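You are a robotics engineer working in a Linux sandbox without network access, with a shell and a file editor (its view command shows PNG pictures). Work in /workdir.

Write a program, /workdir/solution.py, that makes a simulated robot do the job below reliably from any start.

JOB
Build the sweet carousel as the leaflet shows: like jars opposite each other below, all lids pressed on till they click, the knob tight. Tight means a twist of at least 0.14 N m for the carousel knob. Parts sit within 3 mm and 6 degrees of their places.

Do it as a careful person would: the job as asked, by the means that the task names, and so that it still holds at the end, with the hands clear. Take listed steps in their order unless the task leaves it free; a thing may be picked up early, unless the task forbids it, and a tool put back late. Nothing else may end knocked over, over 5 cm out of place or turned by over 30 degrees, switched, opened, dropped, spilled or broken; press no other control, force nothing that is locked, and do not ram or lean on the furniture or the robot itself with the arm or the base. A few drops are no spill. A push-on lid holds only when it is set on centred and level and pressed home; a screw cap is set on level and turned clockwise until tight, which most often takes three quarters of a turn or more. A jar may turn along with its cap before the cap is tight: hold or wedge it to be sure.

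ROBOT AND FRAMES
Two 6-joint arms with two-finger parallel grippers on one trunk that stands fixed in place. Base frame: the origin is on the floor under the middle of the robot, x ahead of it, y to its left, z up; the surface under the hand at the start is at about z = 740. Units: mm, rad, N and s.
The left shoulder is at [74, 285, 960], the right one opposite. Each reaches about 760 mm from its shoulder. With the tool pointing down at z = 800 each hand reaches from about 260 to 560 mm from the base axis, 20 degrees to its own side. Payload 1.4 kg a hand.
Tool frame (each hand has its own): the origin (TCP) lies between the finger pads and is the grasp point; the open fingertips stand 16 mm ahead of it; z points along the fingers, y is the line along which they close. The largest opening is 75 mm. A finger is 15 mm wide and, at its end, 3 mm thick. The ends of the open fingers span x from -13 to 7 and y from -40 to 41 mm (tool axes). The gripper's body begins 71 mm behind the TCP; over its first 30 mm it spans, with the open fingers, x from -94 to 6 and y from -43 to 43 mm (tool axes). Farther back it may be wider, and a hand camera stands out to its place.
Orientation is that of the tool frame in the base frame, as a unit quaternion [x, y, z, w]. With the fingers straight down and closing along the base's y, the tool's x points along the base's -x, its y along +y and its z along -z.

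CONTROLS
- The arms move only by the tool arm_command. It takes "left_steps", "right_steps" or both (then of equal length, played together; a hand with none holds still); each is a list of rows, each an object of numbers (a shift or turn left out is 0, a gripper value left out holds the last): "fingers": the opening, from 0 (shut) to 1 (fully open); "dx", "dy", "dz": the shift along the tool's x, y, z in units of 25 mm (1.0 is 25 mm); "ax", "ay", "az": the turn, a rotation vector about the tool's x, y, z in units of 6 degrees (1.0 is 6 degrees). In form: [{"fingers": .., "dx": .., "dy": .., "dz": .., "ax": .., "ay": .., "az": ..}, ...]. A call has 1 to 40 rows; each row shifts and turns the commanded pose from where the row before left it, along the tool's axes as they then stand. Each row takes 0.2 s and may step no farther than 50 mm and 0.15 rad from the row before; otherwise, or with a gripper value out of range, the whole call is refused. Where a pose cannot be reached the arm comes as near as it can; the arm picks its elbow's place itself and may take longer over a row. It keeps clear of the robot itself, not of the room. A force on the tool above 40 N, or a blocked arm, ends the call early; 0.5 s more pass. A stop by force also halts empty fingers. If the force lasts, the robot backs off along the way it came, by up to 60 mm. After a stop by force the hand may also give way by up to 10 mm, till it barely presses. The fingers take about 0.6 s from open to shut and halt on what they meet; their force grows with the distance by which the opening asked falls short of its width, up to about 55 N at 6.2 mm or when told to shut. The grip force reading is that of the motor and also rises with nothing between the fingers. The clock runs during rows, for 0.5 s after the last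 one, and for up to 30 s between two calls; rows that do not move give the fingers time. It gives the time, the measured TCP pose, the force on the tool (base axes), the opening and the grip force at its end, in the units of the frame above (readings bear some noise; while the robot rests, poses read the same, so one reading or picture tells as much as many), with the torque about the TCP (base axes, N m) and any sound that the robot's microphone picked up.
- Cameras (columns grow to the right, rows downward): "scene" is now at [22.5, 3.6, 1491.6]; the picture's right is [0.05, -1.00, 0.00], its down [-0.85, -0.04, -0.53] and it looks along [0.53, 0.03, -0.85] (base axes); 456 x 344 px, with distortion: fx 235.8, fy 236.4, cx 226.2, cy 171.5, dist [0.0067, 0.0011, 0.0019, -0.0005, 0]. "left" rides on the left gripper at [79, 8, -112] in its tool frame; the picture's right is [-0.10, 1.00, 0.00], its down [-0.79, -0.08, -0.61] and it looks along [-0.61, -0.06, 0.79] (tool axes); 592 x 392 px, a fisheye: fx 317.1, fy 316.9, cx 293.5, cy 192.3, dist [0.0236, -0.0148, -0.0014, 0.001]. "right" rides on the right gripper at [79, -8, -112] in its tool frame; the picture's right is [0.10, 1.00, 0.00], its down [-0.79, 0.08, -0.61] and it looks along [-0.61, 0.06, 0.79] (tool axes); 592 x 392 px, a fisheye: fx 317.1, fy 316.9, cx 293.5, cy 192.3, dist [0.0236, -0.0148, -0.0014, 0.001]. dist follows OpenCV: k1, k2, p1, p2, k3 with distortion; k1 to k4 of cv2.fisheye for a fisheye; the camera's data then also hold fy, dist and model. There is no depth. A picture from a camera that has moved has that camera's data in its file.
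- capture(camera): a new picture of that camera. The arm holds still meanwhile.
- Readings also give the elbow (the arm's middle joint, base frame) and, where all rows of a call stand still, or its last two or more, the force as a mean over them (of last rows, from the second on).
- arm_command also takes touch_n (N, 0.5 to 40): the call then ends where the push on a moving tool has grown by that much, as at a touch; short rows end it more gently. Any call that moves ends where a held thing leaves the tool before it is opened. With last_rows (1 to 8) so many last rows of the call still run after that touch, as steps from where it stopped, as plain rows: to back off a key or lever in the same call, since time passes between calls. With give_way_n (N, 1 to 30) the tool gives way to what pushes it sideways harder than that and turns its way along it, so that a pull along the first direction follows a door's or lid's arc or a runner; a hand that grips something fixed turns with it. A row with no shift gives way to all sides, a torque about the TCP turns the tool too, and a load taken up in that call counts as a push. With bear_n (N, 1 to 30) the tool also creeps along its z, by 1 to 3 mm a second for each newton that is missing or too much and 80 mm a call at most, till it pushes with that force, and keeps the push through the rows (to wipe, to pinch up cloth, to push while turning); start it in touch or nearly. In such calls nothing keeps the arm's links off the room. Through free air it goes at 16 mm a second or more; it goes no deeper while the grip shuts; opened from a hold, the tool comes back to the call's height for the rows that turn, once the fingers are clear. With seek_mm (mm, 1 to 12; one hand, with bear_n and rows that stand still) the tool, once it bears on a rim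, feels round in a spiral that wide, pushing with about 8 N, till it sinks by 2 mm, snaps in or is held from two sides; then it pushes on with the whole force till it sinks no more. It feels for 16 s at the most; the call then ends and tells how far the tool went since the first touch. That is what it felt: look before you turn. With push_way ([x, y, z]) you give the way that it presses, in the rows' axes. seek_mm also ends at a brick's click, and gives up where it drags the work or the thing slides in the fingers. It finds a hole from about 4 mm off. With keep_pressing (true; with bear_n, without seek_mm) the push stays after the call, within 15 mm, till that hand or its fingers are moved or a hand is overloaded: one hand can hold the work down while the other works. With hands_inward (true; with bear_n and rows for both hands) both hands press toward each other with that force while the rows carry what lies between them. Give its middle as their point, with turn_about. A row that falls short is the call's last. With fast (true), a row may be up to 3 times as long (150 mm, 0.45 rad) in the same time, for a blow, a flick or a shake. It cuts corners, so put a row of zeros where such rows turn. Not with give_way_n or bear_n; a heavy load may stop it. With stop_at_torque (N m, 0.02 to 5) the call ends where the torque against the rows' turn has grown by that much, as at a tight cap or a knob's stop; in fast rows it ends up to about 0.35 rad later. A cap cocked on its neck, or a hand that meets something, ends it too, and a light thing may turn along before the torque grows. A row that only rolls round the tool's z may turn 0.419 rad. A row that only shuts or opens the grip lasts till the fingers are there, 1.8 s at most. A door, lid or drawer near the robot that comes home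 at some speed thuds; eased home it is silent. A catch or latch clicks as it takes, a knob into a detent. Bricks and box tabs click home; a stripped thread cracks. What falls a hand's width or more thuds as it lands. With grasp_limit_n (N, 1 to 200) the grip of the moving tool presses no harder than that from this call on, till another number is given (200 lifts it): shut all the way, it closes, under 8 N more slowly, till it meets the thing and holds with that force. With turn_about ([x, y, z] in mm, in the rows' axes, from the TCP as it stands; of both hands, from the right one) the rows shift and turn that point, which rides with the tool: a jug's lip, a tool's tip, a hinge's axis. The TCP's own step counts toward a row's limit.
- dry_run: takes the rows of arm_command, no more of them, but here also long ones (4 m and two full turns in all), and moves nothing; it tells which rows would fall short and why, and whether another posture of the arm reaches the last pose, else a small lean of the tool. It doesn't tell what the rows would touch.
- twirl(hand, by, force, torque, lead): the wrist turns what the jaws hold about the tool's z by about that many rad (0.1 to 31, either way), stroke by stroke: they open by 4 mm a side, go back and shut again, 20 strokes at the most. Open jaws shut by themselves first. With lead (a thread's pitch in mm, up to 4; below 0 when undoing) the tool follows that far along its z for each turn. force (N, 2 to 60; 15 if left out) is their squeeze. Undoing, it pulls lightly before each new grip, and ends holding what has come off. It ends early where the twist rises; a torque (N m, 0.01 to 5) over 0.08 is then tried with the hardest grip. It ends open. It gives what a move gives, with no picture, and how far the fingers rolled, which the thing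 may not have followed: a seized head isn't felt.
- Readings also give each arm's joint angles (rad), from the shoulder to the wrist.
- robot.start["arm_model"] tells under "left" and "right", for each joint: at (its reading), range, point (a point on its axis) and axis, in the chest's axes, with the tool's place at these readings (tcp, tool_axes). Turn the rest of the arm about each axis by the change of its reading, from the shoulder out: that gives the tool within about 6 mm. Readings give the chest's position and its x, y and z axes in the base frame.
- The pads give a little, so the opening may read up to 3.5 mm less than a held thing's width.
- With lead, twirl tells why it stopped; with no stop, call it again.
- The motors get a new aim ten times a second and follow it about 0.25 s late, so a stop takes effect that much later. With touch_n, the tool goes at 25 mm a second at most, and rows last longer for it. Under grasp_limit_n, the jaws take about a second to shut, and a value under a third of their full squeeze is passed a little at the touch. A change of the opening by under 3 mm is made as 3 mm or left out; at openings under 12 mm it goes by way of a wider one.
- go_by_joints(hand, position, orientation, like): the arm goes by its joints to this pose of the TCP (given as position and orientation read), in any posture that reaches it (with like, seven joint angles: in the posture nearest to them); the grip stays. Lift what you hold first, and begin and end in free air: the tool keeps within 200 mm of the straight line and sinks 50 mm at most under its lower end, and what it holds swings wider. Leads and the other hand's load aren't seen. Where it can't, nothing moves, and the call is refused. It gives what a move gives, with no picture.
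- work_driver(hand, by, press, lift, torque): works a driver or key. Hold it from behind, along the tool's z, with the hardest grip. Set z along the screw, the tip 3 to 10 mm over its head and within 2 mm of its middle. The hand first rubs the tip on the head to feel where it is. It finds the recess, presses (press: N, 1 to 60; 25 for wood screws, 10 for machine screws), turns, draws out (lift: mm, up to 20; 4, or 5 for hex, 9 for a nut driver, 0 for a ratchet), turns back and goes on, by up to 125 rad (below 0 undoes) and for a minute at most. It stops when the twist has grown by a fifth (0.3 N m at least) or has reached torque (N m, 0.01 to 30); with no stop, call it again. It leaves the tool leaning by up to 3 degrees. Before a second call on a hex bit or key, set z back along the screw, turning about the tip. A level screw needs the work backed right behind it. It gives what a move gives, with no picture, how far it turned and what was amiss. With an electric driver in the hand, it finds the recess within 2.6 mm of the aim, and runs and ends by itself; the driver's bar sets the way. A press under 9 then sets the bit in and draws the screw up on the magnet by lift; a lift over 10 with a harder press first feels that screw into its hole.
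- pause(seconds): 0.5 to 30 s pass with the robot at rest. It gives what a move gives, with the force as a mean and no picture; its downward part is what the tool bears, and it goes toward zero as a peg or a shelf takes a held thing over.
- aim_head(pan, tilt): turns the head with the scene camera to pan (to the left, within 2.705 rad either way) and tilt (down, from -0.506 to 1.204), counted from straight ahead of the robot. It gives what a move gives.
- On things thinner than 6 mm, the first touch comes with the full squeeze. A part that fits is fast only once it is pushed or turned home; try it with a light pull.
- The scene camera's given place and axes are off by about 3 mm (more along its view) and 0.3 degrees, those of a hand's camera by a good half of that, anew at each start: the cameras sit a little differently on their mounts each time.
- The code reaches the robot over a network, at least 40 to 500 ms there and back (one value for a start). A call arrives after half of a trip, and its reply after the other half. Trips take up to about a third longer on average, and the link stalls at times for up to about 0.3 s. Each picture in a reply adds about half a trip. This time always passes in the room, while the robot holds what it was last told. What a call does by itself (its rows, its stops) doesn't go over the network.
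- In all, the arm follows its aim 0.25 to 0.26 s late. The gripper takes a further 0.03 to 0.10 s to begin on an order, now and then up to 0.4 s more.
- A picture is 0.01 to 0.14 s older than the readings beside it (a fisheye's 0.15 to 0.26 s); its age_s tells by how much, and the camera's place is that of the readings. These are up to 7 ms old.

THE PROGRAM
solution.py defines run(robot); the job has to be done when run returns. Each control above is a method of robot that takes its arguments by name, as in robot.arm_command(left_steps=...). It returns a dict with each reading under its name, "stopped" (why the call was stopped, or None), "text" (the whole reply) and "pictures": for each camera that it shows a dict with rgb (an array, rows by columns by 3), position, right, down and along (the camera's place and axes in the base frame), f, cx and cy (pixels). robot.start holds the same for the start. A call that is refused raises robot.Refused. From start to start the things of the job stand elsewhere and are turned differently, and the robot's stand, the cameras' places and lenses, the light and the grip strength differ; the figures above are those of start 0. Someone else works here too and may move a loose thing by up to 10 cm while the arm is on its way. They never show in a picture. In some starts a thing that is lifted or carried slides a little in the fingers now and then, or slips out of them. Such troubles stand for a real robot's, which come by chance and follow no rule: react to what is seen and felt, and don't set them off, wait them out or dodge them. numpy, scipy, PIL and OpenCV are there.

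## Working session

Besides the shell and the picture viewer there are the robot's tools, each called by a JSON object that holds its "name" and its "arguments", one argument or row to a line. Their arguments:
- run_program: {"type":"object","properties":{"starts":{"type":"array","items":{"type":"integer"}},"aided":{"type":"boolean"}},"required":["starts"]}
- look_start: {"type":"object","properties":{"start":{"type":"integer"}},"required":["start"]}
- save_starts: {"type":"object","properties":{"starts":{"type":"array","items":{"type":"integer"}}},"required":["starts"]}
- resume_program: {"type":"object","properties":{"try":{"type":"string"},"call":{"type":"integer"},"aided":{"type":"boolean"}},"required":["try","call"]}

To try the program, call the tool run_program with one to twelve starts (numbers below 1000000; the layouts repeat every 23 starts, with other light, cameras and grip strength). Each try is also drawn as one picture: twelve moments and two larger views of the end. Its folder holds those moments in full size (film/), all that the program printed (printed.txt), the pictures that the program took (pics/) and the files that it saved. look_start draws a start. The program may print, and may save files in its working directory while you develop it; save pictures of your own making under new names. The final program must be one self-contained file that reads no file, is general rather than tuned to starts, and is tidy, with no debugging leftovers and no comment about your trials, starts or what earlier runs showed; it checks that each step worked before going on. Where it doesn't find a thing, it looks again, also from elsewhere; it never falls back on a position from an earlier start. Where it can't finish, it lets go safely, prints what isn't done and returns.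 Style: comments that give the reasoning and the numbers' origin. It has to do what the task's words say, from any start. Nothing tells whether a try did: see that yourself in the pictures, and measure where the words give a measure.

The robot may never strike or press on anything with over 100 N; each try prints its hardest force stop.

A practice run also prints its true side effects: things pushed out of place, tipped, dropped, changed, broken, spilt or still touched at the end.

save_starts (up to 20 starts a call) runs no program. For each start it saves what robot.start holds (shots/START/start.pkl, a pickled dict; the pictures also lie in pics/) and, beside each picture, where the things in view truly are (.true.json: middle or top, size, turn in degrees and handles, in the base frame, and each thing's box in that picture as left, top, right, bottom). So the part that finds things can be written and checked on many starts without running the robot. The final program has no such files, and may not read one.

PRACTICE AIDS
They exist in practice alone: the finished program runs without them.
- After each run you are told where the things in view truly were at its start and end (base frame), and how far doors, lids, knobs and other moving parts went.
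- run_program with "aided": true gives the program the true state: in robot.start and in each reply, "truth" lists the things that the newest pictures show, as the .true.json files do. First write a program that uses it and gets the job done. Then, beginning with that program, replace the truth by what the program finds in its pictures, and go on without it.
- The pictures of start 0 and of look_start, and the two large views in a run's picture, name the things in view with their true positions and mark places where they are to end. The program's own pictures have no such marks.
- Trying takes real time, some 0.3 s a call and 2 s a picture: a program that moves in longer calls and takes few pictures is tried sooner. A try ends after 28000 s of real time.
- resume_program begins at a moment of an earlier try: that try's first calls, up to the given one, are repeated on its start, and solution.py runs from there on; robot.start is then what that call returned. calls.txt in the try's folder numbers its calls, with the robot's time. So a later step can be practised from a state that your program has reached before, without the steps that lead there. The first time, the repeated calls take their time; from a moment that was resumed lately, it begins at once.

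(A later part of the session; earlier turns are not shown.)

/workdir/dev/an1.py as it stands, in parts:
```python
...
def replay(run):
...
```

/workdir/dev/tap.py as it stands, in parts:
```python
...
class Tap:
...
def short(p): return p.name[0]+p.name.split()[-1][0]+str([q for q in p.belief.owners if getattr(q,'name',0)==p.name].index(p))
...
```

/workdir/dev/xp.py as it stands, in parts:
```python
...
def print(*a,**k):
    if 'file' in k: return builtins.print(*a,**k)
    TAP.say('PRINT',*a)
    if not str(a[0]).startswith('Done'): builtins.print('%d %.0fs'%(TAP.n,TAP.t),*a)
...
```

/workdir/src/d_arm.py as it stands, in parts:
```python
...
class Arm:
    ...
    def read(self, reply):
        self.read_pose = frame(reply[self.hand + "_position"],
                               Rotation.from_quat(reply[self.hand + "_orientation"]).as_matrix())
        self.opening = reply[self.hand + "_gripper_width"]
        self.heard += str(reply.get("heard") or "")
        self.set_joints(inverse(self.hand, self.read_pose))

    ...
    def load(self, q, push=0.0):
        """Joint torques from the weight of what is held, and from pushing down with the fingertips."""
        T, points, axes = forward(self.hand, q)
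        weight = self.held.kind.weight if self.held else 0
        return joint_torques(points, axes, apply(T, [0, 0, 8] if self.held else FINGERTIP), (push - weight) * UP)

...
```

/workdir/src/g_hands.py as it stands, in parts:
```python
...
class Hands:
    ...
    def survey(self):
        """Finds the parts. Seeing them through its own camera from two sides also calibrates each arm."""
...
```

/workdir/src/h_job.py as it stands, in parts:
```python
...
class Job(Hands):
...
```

View /workdir/v/a.png

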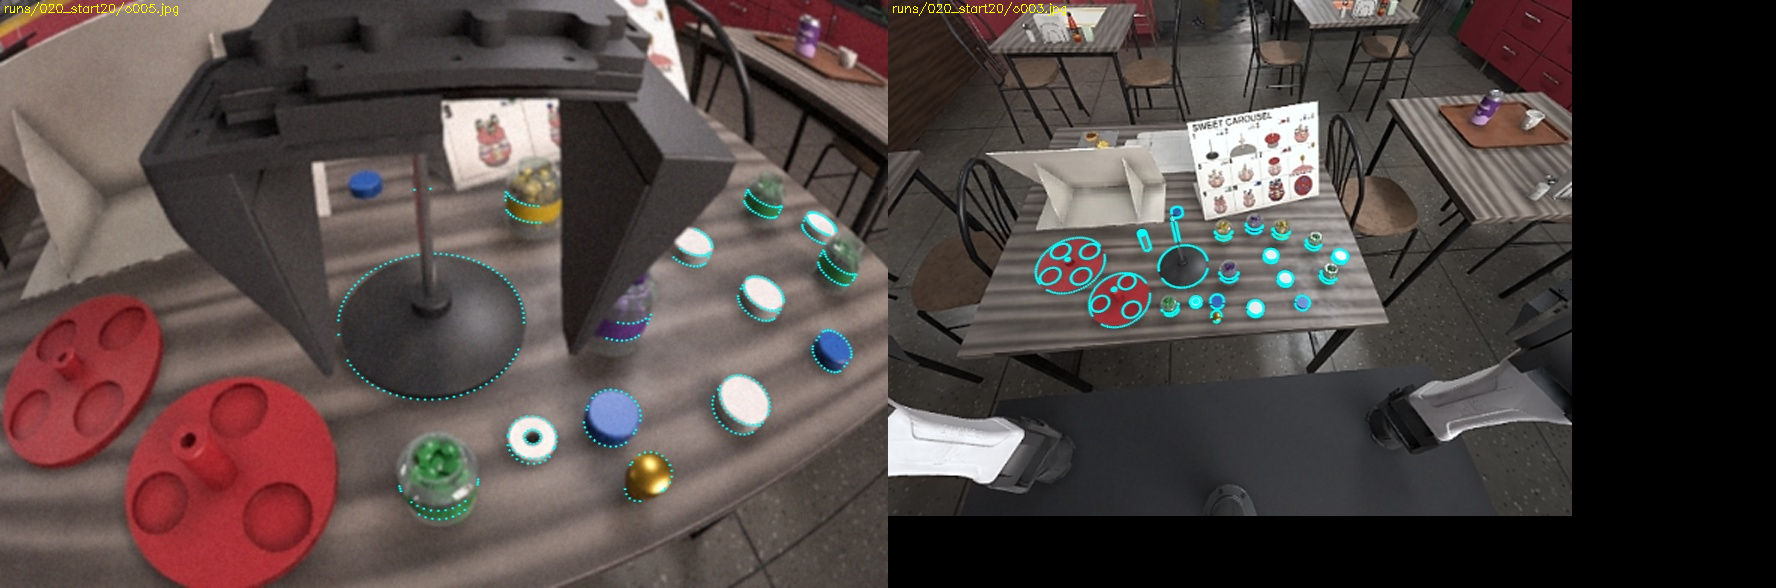

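```bash
cd /workdir; cat > dev/replay.py <<'E'
# usage: exec after setting RUN; gives Rep (a robot that feeds the logged replies) and the harness
import glob,os,pickle
os.makedirs('/tmp/rep',exist_ok=True); os.chdir('/tmp/rep')
exec(compile(''.join(open(f).read() for f in sorted(glob.glob('/workdir/src/*.py'))+['/workdir/dev/tap.py','/workdir/dev/xp.py']),'sol','exec'))
class End(Exception): pass
class Rep:
    class Refused(Exception): pass
    def __init__(s,run,upto=10**9): s.L=pickle.load(open(glob.glob(f'/workdir/runs/{run}*/log.pkl')[0],'rb')); s.start=s.L[0][2]; s.i=0; s.upto=upto
    def __getattr__(s,name):
        def f(**k):
            s.i+=1
            if s.i>=len(s.L) or s.i>s.upto or s.L[s.i][0]!=name: raise End((s.i,name))
            return s.L[s.i][2]
        return f
E
cat > /tmp/r.py <<'E'
exec(open('/workdir/dev/replay.py').read())
TAP=Tap(Rep('020',5))
_f=fit_outline
def fit_outline(shot,T,line,cov,held=False):
    s=_f(shot,T,line,cov,held); fr=sys._getframe(1)
    if TAP.n==5 and s and fr.f_code.co_name=='match': builtins.print(short(fr.f_locals['part']),'sd',np.sqrt(np.diag(cov))*[1,1,1,57,57,57],'step',s.step*[1,1,1,57,57,57],'%.2f %d'%(s.share,s.surprise))
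    return s
try: Job(TAP).survey()
except End as e: pass
E
python /tmp/r.py
```

```text
ff0 sd [25.1 25.  28.6  2.7  3.6  2.8] step [-11.  -10.9  14.4   1.2  -1.1  -2.9] 0.76 3
st0 sd [3.8 4.1 2.1 0.4 0.4 1.7] step [ 3.3  4.6  2.3  0.1  0.2 -1.9] 0.07 2
st0 sd [8.  8.1 2.1 0.4 0.4 1.7] step [  1.  -11.2 -19.8  -2.4  -1.7   3.2] 0.47 93
ww0 sd [1.9 3.8 1.8 0.4 0.4 1.5] step [ 5.8 -6.3 -2.5 -0.2 -0.1  2.6] 0.75 9
wl0 sd [2.2 1.5 1.9 0.4 0.4 0.5] step [ 5.6 -2.1 -0.6 -0.3 -0.3  1. ] 0.77 7
lt0 sd [1.9 1.6 2.3 0.3 0.3 0.7] step [-1.2 -0.8  2.1  0.1  0.2 -0. ] 0.07 1
lt0 sd [7.2 7.2 2.3 0.3 0.3 0.7] step [  7.7 -10.3 -11.4  -1.   -0.8  -0.2] 0.36 31
wl1 sd [1.7 1.3 1.4 0.3 0.3 0.3] step [-1.6 -2.1  3.9 -0.8 -0.3 -0.4] 0.79 14
wl1 sd [7.2 7.1 1.4 0.3 0.3 0.3] step [ 0.3 -6.3  1.  -0.2 -0.1 -0.1] 0.81 1
bl1 sd [1.2 1.2 1.  0.3 0.3 0.3] step [ 0.3  1.5 -0.2 -0.1  0.  -0.1] 0.94 2
mj2 sd [1.6 1.7 1.2 0.3 0.3 0.3] step [ 2.7  0.7 -0.1 -0.1  0.1 -0.2] 0.87 3
lj1 sd [1.5 1.9 1.1 0.3 0.3 0.3] step [-2.2 -1.6 -1.1  0.   0.2 -0.1] 0.78 4
bl2 sd [1.6 1.5 1.3 0.3 0.2 0.3] step [-0.8 -2.4  3.3 -0.6  0.1 -0.2] 0.98 13
wl3 sd [1.7 1.7 1.4 0.2 0.2 0.3] step [ 0.  -3.2  6.5 -1.  -0.6 -0.2] 0.68 33
wl3 sd [7.2 7.2 1.4 0.2 0.2 0.3] step [  4.7 -14.3   1.3  -0.2  -0.1  -0. ] 0.71 5
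mj1 sd [1.9 2.1 1.1 0.2 0.2 0.3] step [ 2.4 -3.3  1.6 -0.3 -0.1  0. ] 0.97 9
kk0 sd [1.5 1.5 0.9 0.2 0.2 0.2] step [-1.9  2.1 -0.4 -0.1 -0.1 -0. ] 0.65 4
mj0 sd [2.  2.2 1.  0.2 0.2 0.2] step [ 1.  -3.3  1.1 -0.2 -0.2 -0. ] 0.95 5
wl2 sd [1.3 1.3 0.7 0.1 0.2 0.2] step [-0.6 -0.3  0.1 -0.   0.  -0. ] 0.79 0
gj1 sd [1.2 1.7 0.7 0.1 0.2 0.2] step [-1.2  0.6 -0.1 -0.  -0.  -0. ] 0.95 1
```

```bash
cd /workdir; ls; ls dev src runs; wc -l src/*; cat build.sh
```

```text
__pycache__
build.sh
crop2.py
crops.py
dev
lay.py
mont.py
pics
runs
shots
solution.py
src
start0
stats.py
up.py
v
dev:
an1.py
an2.py
an3.py
an4.py
an5.py
an6.py
an7.py
ba.py
ed.py
kinfit.py
lay.py
layouts.pkl
mock.py
replay.py
replay0.py
t1.py
t2.py
t3.py
t4.py
t5.py
t6.py
t7.py
t9.py
t_servo.py
tap.py
vis0.py
x1.py
x2.py
x3.py
xbase.py
xp.py

runs:
002_start1
004_start0
005_start0
006_start0
007_start0
008_start0
008_start7
009_start0
009_start11
009_start15
009_start2
010_start0
011_start0
012_start0
013_start0
014_start0
015_start0
016_start0
017_start0
018_start0
019_start20
020_start20

src:
a_base.py
b_parts.py
c_vision.py
d_arm.py
e_world.py
f_plan.py
g_hands.py
h_job.py
  161 src/a_base.py
  230 src/b_parts.py
  196 src/c_vision.py
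  216 src/d_arm.py
  232 src/e_world.py
  167 src/f_plan.py
  312 src/g_hands.py
  371 src/h_job.py
 1885 total
#!/bin/bash
# build.sh [tail]: joins the modules; with a tail, the development harness is added
cd /workdir; cat src/*.py > solution.py
if [ -n "$1" ]; then cat dev/tap.py dev/xp.py dev/$1.py >> solution.py; fi
python -m py_compile solution.py && wc -l solution.py
```

```bash
cd /workdir; cat src/a_base.py src/b_parts.py
```

```text
"""Builds the sweet carousel in the order of its leaflet.

The arms' readings are several millimetres and degrees off, while the holes leave well under a millimetre of play.
So one Kalman filter holds the errors of both arms and all cameras together with the pose of every part, and each
picture refines it through the parts' edges. Every step is planned from that filter and checked in a new picture.
Units are mm, rad and N; a pose is a 4x4 matrix in the base frame.
"""
import itertools
from collections import namedtuple
from contextlib import contextmanager

import cv2
import numpy as np
from scipy.spatial.transform import Rotation

TABLE = 740.0
UP = np.array([0.0, 0.0, 1.0])
DEG = np.pi / 180


class Trouble(Exception):
    """A step did not work; the text says what was seen or felt."""


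# ---------------------------------------------------------------- geometry

def turn(axis, angle):
    """Rotation matrix about the x (0), y (1) or z (2) axis."""
    c, s = np.cos(angle), np.sin(angle)
    i, j = (axis + 1) % 3, (axis + 2) % 3
    R = np.eye(3)
    R[i, i], R[i, j], R[j, i], R[j, j] = c, -s, s, c
    return R


def frame(p=(0, 0, 0), R=None):
    T = np.eye(4)
    T[:3, 3] = p
    if R is not None:
        T[:3, :3] = R
    return T


def invert(T):
    return frame(-T[:3, 3] @ T[:3, :3], T[:3, :3].T)


def apply(T, points):
    return np.asarray(points, float) @ T[:3, :3].T + T[:3, 3]


def nudge(step):
    """The pose change for three shifts followed by a rotation vector."""
    return frame(step[:3], cv2.Rodrigues(np.array(step[3:], float))[0])


def rotvec(R):
    return Rotation.from_matrix(R).as_rotvec()


def adjoint(T):
    """Takes a small motion in the axes of T to the same motion about the base origin."""
    A = np.zeros((6, 6))
    A[:3, :3] = A[3:, 3:] = T[:3, :3]
    A[:3, 3:] = np.cross(T[:3, 3], T[:3, :3].T).T
    return A


def shifted(T, by):
    return frame(T[:3, 3] + by, T[:3, :3])


def level(T):
    """T turned by the least angle that stands its z axis upright."""
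    axis = np.cross(T[:3, 2], UP)
    return frame(T[:3, 3], nudge(np.r_[0, 0, 0, unit(axis) * tilt(T)])[:3, :3] @ T[:3, :3])


def tilt(T):
    return np.arccos(np.clip(T[2, 2], -1, 1))


def unit(v):
    return v / (np.linalg.norm(v, axis=-1, keepdims=True) + 1e-12)


def ray(angle):
    """Level unit vectors at these bearings."""
    return np.stack([np.cos(angle), np.sin(angle), np.zeros_like(angle, dtype=float)], -1)


def bearing(v):
    return np.arctan2(v[..., 1], v[..., 0])


def apart(a, b):
    return np.hypot(a[..., 0] - b[..., 0], a[..., 1] - b[..., 1])


def wrap(angle, period=2 * np.pi):
    return (angle + period / 2) % period - period / 2


def cheapest(options):
    """Of tuples that begin with a cost, the one with the least."""
    return min(options, key=lambda option: option[0])


def attitude(heading, lean):
    """Tool axes with the fingers closing level, tipped from straight down by lean toward the bearing heading."""
    return turn(2, heading) @ turn(1, np.pi - lean)


# ---------------------------------------------------------------- kinematics
# The link lengths and joint ranges are those of robot.start["arm_model"]; the left arm mirrors the right one.

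SIDE = {"left": -1, "right": 1}
UPPER_ARM, FOREARM, ELBOW_OFFSET, WRIST = 263.9, 244.7, 60.0, 71.8
FLANGE_TO_TCP = np.array([43.9, 0.0, 168.5])
Q_LOW = np.array([-2.58, -1.535, 0.035, -1.535, 0.035, -2.059])
Q_HIGH = np.array([3.02, 2.059, 3.054, 1.535, 3.106, 2.059])
# The plate that carries the arms, as the head's camera shows it: its front left top corner.
PLATE = np.array([146.0, 410.0, 893.0])


def shoulder(hand):
    return np.array([60.0, -300.0 * SIDE[hand], 960.0])


def forward(hand, q):
    """The tool pose, and a point on each joint's axis with the direction of that axis."""
    m = SIDE[hand]
    R1 = turn(2, m * q[0])
    R2, R3, R4 = (R1 @ turn(1, a) for a in np.cumsum(q[1:4]))
    R5 = R4 @ turn(0, m * (q[4] - np.pi / 2))
    R6 = R5 @ turn(2, m * q[5])
    points = np.cumsum([shoulder(hand), 20.2 * R1[:, 0], UPPER_ARM * R2[:, 2],
                        R3 @ [-ELBOW_OFFSET, 0, FOREARM], WRIST * R4[:, 2], np.zeros(3)], 0)
    axes = np.array([m * UP, R1[:, 1], R1[:, 1], R1[:, 1], m * R4[:, 0], m * R5[:, 2]])
    return frame(points[5] + R6 @ FLANGE_TO_TCP, R6), points, axes


def inverse(hand, T):
    """Joint angles with the elbow up; beyond the arm's length they give the stretched arm."""
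    m = SIDE[hand]
    w = apply(T, -FLANGE_TO_TCP) - shoulder(hand)
    A = turn(2, -bearing(w)) @ T[:3, :3]
    pitch = np.arctan2(A[0, 2], A[2, 2]) % (2 * np.pi)
    r = np.hypot(w[0], w[1]) - 20.2 - WRIST * np.sin(pitch)
    z = w[2] - WRIST * np.cos(pitch)
    a, b = UPPER_ARM, np.hypot(ELBOW_OFFSET, FOREARM)
    bend = np.arccos(np.clip((r * r + z * z - a * a - b * b) / (2 * a * b), -1, 1))
    q2 = np.arctan2(r, z) - np.arctan2(b * np.sin(bend), a + b * np.cos(bend))
    q3 = bend + np.arctan2(ELBOW_OFFSET, FOREARM)
    return np.array([m * bearing(w), q2, q3, pitch - q2 - q3,
                     np.pi / 2 - m * np.arcsin(np.clip(A[1, 2], -1, 1)), m * np.arctan2(A[1, 0], A[1, 1])])


def joint_torques(points, axes, at, force):
    """Torques (N m) that a force at a point puts on the joints."""
    return (np.cross(at - points, force) * axes).sum(1) / 1000


# ---------------------------------------------------------------- the parts of the kit
# Sizes were measured in close pictures. A part's own frame has its origin in the middle of its underside.

# An edge is a circle (or the pair of side lines of a cylinder) across which a mix of the colour channels falls.
MIXES = dict(light=(1 / 3, 1 / 3, 1 / 3), dark=(-1 / 3, -1 / 3, -1 / 3), red=(1, -1, 0), shade=(1, 0, 0),
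             yellow=(.5, .5, -1), green=(-.5, 1, -.5), purple=(0, -1, 1), blue=(-1, 0, 1), brass=(1, 0, -1),
             either=(0, 0, 0))
Edge = namedtuple("Edge", "form mix radius z z_top middle", defaults=(0.0, (0.0, 0.0)))

# solids: cylinders (radius, bottom, top). grip: the radius where it is taken, the fingertips' usual and greatest height.
# patch: radius and height of a spot that shows the part's colour; tint: that spot's hue range (degrees), least
# saturation and range of brightness, all relative to the table top. weight: N. pockets: their places on a tier.
Kind = namedtuple("Kind", "count solids edges grip patch tint weight pockets", defaults=((),))


def tier(radius, hub_top, pockets, circle, pocket_radius, grip_height, weight):
    places = [circle * ray(2 * np.pi * i / pockets)[:2] for i in range(pockets)]
    edges = [Edge("top", "red", radius, 10), Edge("bottom", "red", radius, 0), Edge("hole", "shade", 5.1, hub_top)]
    edges += [Edge("hole", "shade", pocket_radius, 9.4, middle=place) for place in places]
    return Kind(1, [(radius, 0, 10), (13, 10, hub_top)], edges, (13, grip_height, hub_top - 12), (30, 10),
                (335, 375, .4, .6, 3), weight, places)


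def jar(count, mix, hues, radius, height, label, weight):
    edges = [Edge("low", mix, radius, label[0]), Edge("high", mix, radius, label[1]), Edge("sides", mix, radius, *label)]
    return Kind(count, [(radius, 0, height - 11), (radius - 6, height - 11, height)], edges,
                (radius, .45 * height, height - 22), (radius, np.mean(label)), (*hues, .2, .5, 3.5), weight)


def disc(mix, radius, height):
    return [Edge("top", mix, radius, height), Edge("bottom", mix, radius, 0), Edge("sides", mix, radius, 0, height)]


KINDS = {
    "foot": Kind(1, [(75, 0, 10), (13, 10, 35), (5, 35, 221)],
                 [Edge("top", "dark", 73.95, 8.4), Edge("bottom", "dark", 73.95, 0), Edge("sides", "either", 5, 120, 205),
                  Edge("sides", "either", 4, 207, 221)],
                 None, (50, 10), (0, 360, 0, .2, .95), 0),
    "washer": Kind(1, [(16, 0, 8)], disc("light", 15.9, 8) + [Edge("crease", "light", 16.1, 8), Edge("hole", "light", 5.4, 8)],
                   (16, 1.5, 3), (11, 8), (0, 360, 0, 1.5, 9), 0.1),
    "large tier": tier(97.6, 30, 4, 64.0, 28.2, 13, 2.6),
    "grape jar": jar(2, "purple", (240, 290), 27, 69, (21.7, 40.7), 1.15),
    "lemon jar": jar(2, "yellow", (42, 75), 27, 69, (21.7, 40.7), 1.15),
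    "white lid": Kind(4, [(22, 0, 15)], [Edge("top", "light", 21.35, 15), Edge("crease", "light", 21.9, 13.8),
                                         Edge("bottom", "light", 22, 0), Edge("sides", "light", 22, 0, 14)],
                      (22, 3, 8), (0, 15), (0, 360, 0, 1.5, 9), 0.1),
    "sleeve": Kind(1, [(11, 0, 75)], [Edge("rim", "light", 11, 75), Edge("hole", "light", 5.3, 75), Edge("sides", "either", 11, 0, 75),
                                      Edge("bottom", "either", 11, 0)],
                   (11, 45, 60), (8, 75), (0, 360, 0, .9, 9), 0.5),
    "small tier": tier(81.8, 60, 3, 53.1, 24.2, 30, 2.0),
    "knob": Kind(1, [(8.3, 0, 17), (13.5, 17, 32)],
                 [Edge("dome", "brass", 13.3, 28.7, 33.7), Edge("sides", "brass", 13.3, 17.5, 29),
                  Edge("bottom", "brass", 8.2, 0), Edge("sides", "brass", 8.2, 0, 17)],
                 (13.5, 15, 24), (5, 28), (25, 60, .4, .4, 4), 0.5),
    "mint jar": jar(3, "green", (115, 170), 23, 57, (17.4, 32.7), 0.7),
    "blue lid": Kind(3, [(19, 0, 14.5)], disc("blue", 18.6, 14.4), (19, 3, 8), (0, 14.4), (205, 238, .35, .8, 5), 0.1),
}

Outline = namedtuple("Outline", "points along outward mix length edge")


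def outline(kind, eye):
    """Points on the edges of a part that show from the place eye, all in the part's own frame."""
    pieces = []
    for index, edge in enumerate(KINDS[kind].edges):
        if edge.form == "sides":
            n = max(2, int((edge.z_top - edge.z) / 5))
            graze = np.arccos(min(1, edge.radius / (np.hypot(eye[0], eye[1]) + 1e-9)))
            out = np.repeat(ray(bearing(eye) + np.array([graze, -graze])), n, 0)
            points = edge.radius * out + np.outer(np.tile(np.linspace(edge.z, edge.z_top, n + 2)[1:-1], 2), UP)
            along, shows, length = 0 * out + UP, np.full(2 * n, graze > 1), (edge.z_top - edge.z) / (n + 1)
        else:
            n = int(np.clip(1.6 * edge.radius, 14, 90))
            out = ray(2 * np.pi * (np.arange(n) + .5) / n)
            points = edge.radius * out + [*edge.middle, edge.z]
            along, length = np.cross(UP, out), 2 * np.pi * edge.radius / n
            view = unit(eye - points)
            side, face = (view * out).sum(1), view[:, 2]
            if edge.form == "dome":
                # The silhouette of a flattened half ball climbs its far side until the surface faces across the view.
                rise = np.arctan2(-side * (edge.z_top - edge.z), face * edge.radius)[:, None]
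                points = edge.radius * np.cos(rise) * out + (edge.z + (edge.z_top - edge.z) * np.sin(rise)) * UP
            # A rim is a silhouette where just one of the two surfaces that meet in it faces the camera.
            shows, out = {"top": ((side * face < 0) & (abs(side) > .05), out + UP),
                          "bottom": ((side * face > 0) & (abs(side) > .12), out - UP),
                          "dome": ((side < -.1) & (face > .05), out + UP),
                          "crease": ((side > .2) & (face > .15), out),
                          "rim": (face > .25, out),
                          "hole": (face > .25, -out),
                          "low": (side > .2, 0 * out - UP),
                          "high": (side > .2, 0 * out + UP)}[edge.form]
        k = shows.sum()
        pieces.append((points[shows], along[shows], out[shows], np.tile(np.float32(MIXES[edge.mix]), (k, 1)),
                       np.full(k, length), np.full(k, index)))
    return Outline(*map(np.concatenate, zip(*pieces)))


# ---------------------------------------------------------------- what is believed, and how firmly

class Belief:
    """An error-state Kalman filter. Each owner holds its own best values and takes corrections through correct()."""

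    def __init__(self):
        self.cov = np.zeros((0, 0))
        self.owners = []

    def add(self, owner, spread):
        n, k = len(self.cov), len(spread)
        self.cov = np.pad(self.cov, (0, k))
        self.owners.append(owner)
        owner.states = slice(n, n + k)
        self.loosen(owner, spread)

    def loosen(self, owner, spread):
        self.cov[owner.states, owner.states] += np.diag(np.square(spread))

    def replace(self, states, mapping):
        """The errors of these states become the given linear mapping of all errors."""
        self.cov[states] = mapping @ self.cov
        self.cov[:, states] = self.cov @ mapping.T

    def learn(self, mapping, information, pull):
        """Takes in a measurement of mapping @ errors; pull is its information times the measured value."""
        spread = self.cov @ mapping.T
        gain = spread @ np.linalg.inv(np.eye(len(pull)) + information @ mapping @ spread)
        self.cov -= gain @ information @ spread.T
        self.cov = (self.cov + self.cov.T) / 2
        change = gain @ pull
        for owner in self.owners:
            owner.correct(change[owner.states])


class Node:
    """A frame that hangs on a parent (None: on the base frame), with six errors along and about its own axes."""

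    def __init__(self, belief, parent, local, spread):
        self.belief, self.parent, self.local = belief, parent, local
        belief.add(self, spread)

    def pose(self):
        return self.parent.pose() @ self.local if self.parent else self.local

    def place(self):
        return self.pose()[:3, 3]

    def motion(self):
        """How each error moves this frame, as a motion about the base origin."""
        J = self.parent.motion() if self.parent else np.zeros((6, len(self.belief.cov)))
        J[:, self.states] += adjoint(self.pose())
        return J

    def motion_against(self, other):
        """How each error moves this frame against another one, in this frame's axes."""
        return adjoint(invert(self.pose())) @ (self.motion() - (other.motion() if other else 0))

    def correct(self, change):
        self.local = self.local @ nudge(change)

    def hang(self, parent, pose, kept, spread):
        """Hangs the frame on a new parent at this pose. kept (6x6) says which of its errors remain."""
        mapping = kept @ self.motion_against(parent)
        self.parent, self.local = parent, invert(parent.pose()) @ pose if parent else pose
        self.belief.replace(self.states, mapping)
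        self.belief.loosen(self, spread)

    def reset(self, parent, local, spread):
        """Hangs the frame on a parent anew and forgets what was known of it."""
        self.hang(parent, parent.pose() @ local if parent else local, np.zeros((6, 6)), spread)


def play(across, up=0.0, tipped=0.0, spun=0.0):
    """The spread of a part's six errors, from mm and degrees."""
    return np.array([across, across, up, tipped * DEG, tipped * DEG, spun * DEG])


class Seat(namedtuple("Seat", "host spot catches play")):
    """A place for a part. spot: where its underside ends, in the frame of the host (None: on the table).
    catches: the heights above that at which it can catch on its way down. play: how loosely it sits there."""

    def place(self):
        return apply(self.host.pose(), self.spot) if self.host else np.array(self.spot)

    def tier(self):
        """The tier that the seat turns with, if any."""
        return self.host and next((part for part in self.host.chain() if part.kind.pockets), None)


class Part(Node):
    def __init__(self, belief, name):
        super().__init__(belief, None, np.eye(4), np.zeros(6))
        self.name, self.kind = name, KINDS[name]
        self.sighting = None    # how it matched the newest picture; None if it was hidden there
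        self.credit = 0         # recent pictures that showed it on the table, less those that did not
        self.lost = False       # clearly missing from where it was believed to be
        self.seat = None        # where it was last let go
        self.fitted = False     # seen to sit properly in its seat on the carousel
        self.fast = False       # a lid that has clicked
        self.failures = 0       # attempts to make it fast that did not work

    def chain(self):
        """This part and those that bear it, from the top down."""
        return [self] + (self.parent.chain() if isinstance(self.parent, Part) else [])

    def settle(self, slack=0):
        """Expects the part in its seat again, as loosely as it sits there and by this slack more."""
        host, pose = self.seat.host, self.pose()
        spin = turn(2, bearing((invert(host.pose()) @ pose if host else pose)[:3, 0]))
        spot = self.seat.spot if host else [*pose[:2, 3], TABLE]
        self.reset(host, frame(spot, spin), self.seat.play + slack)

    def spin_unknown(self):
        last = self.states.stop - 1
        return len(self.kind.pockets) > 0 and self.belief.cov[last, last] > (6 * DEG) ** 2

    def spin_by(self, angle, doubt):
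        """The part has turned about its axis by this angle, give or take so many degrees."""
        kept = np.diag([1, 1, 1, 1, 1, 0]) @ adjoint(frame(R=turn(2, -angle)))
        self.hang(self.parent, self.pose() @ frame(R=turn(2, angle)), kept, play(0, spun=doubt))

    @contextmanager
    def turned(self, angle):
        """Imagines the part, and all that it carries, turned by this angle for a moment."""
        local = self.local
        self.local = local @ frame(R=turn(2, angle))
        try:
            yield
        finally:
            self.local = local
```

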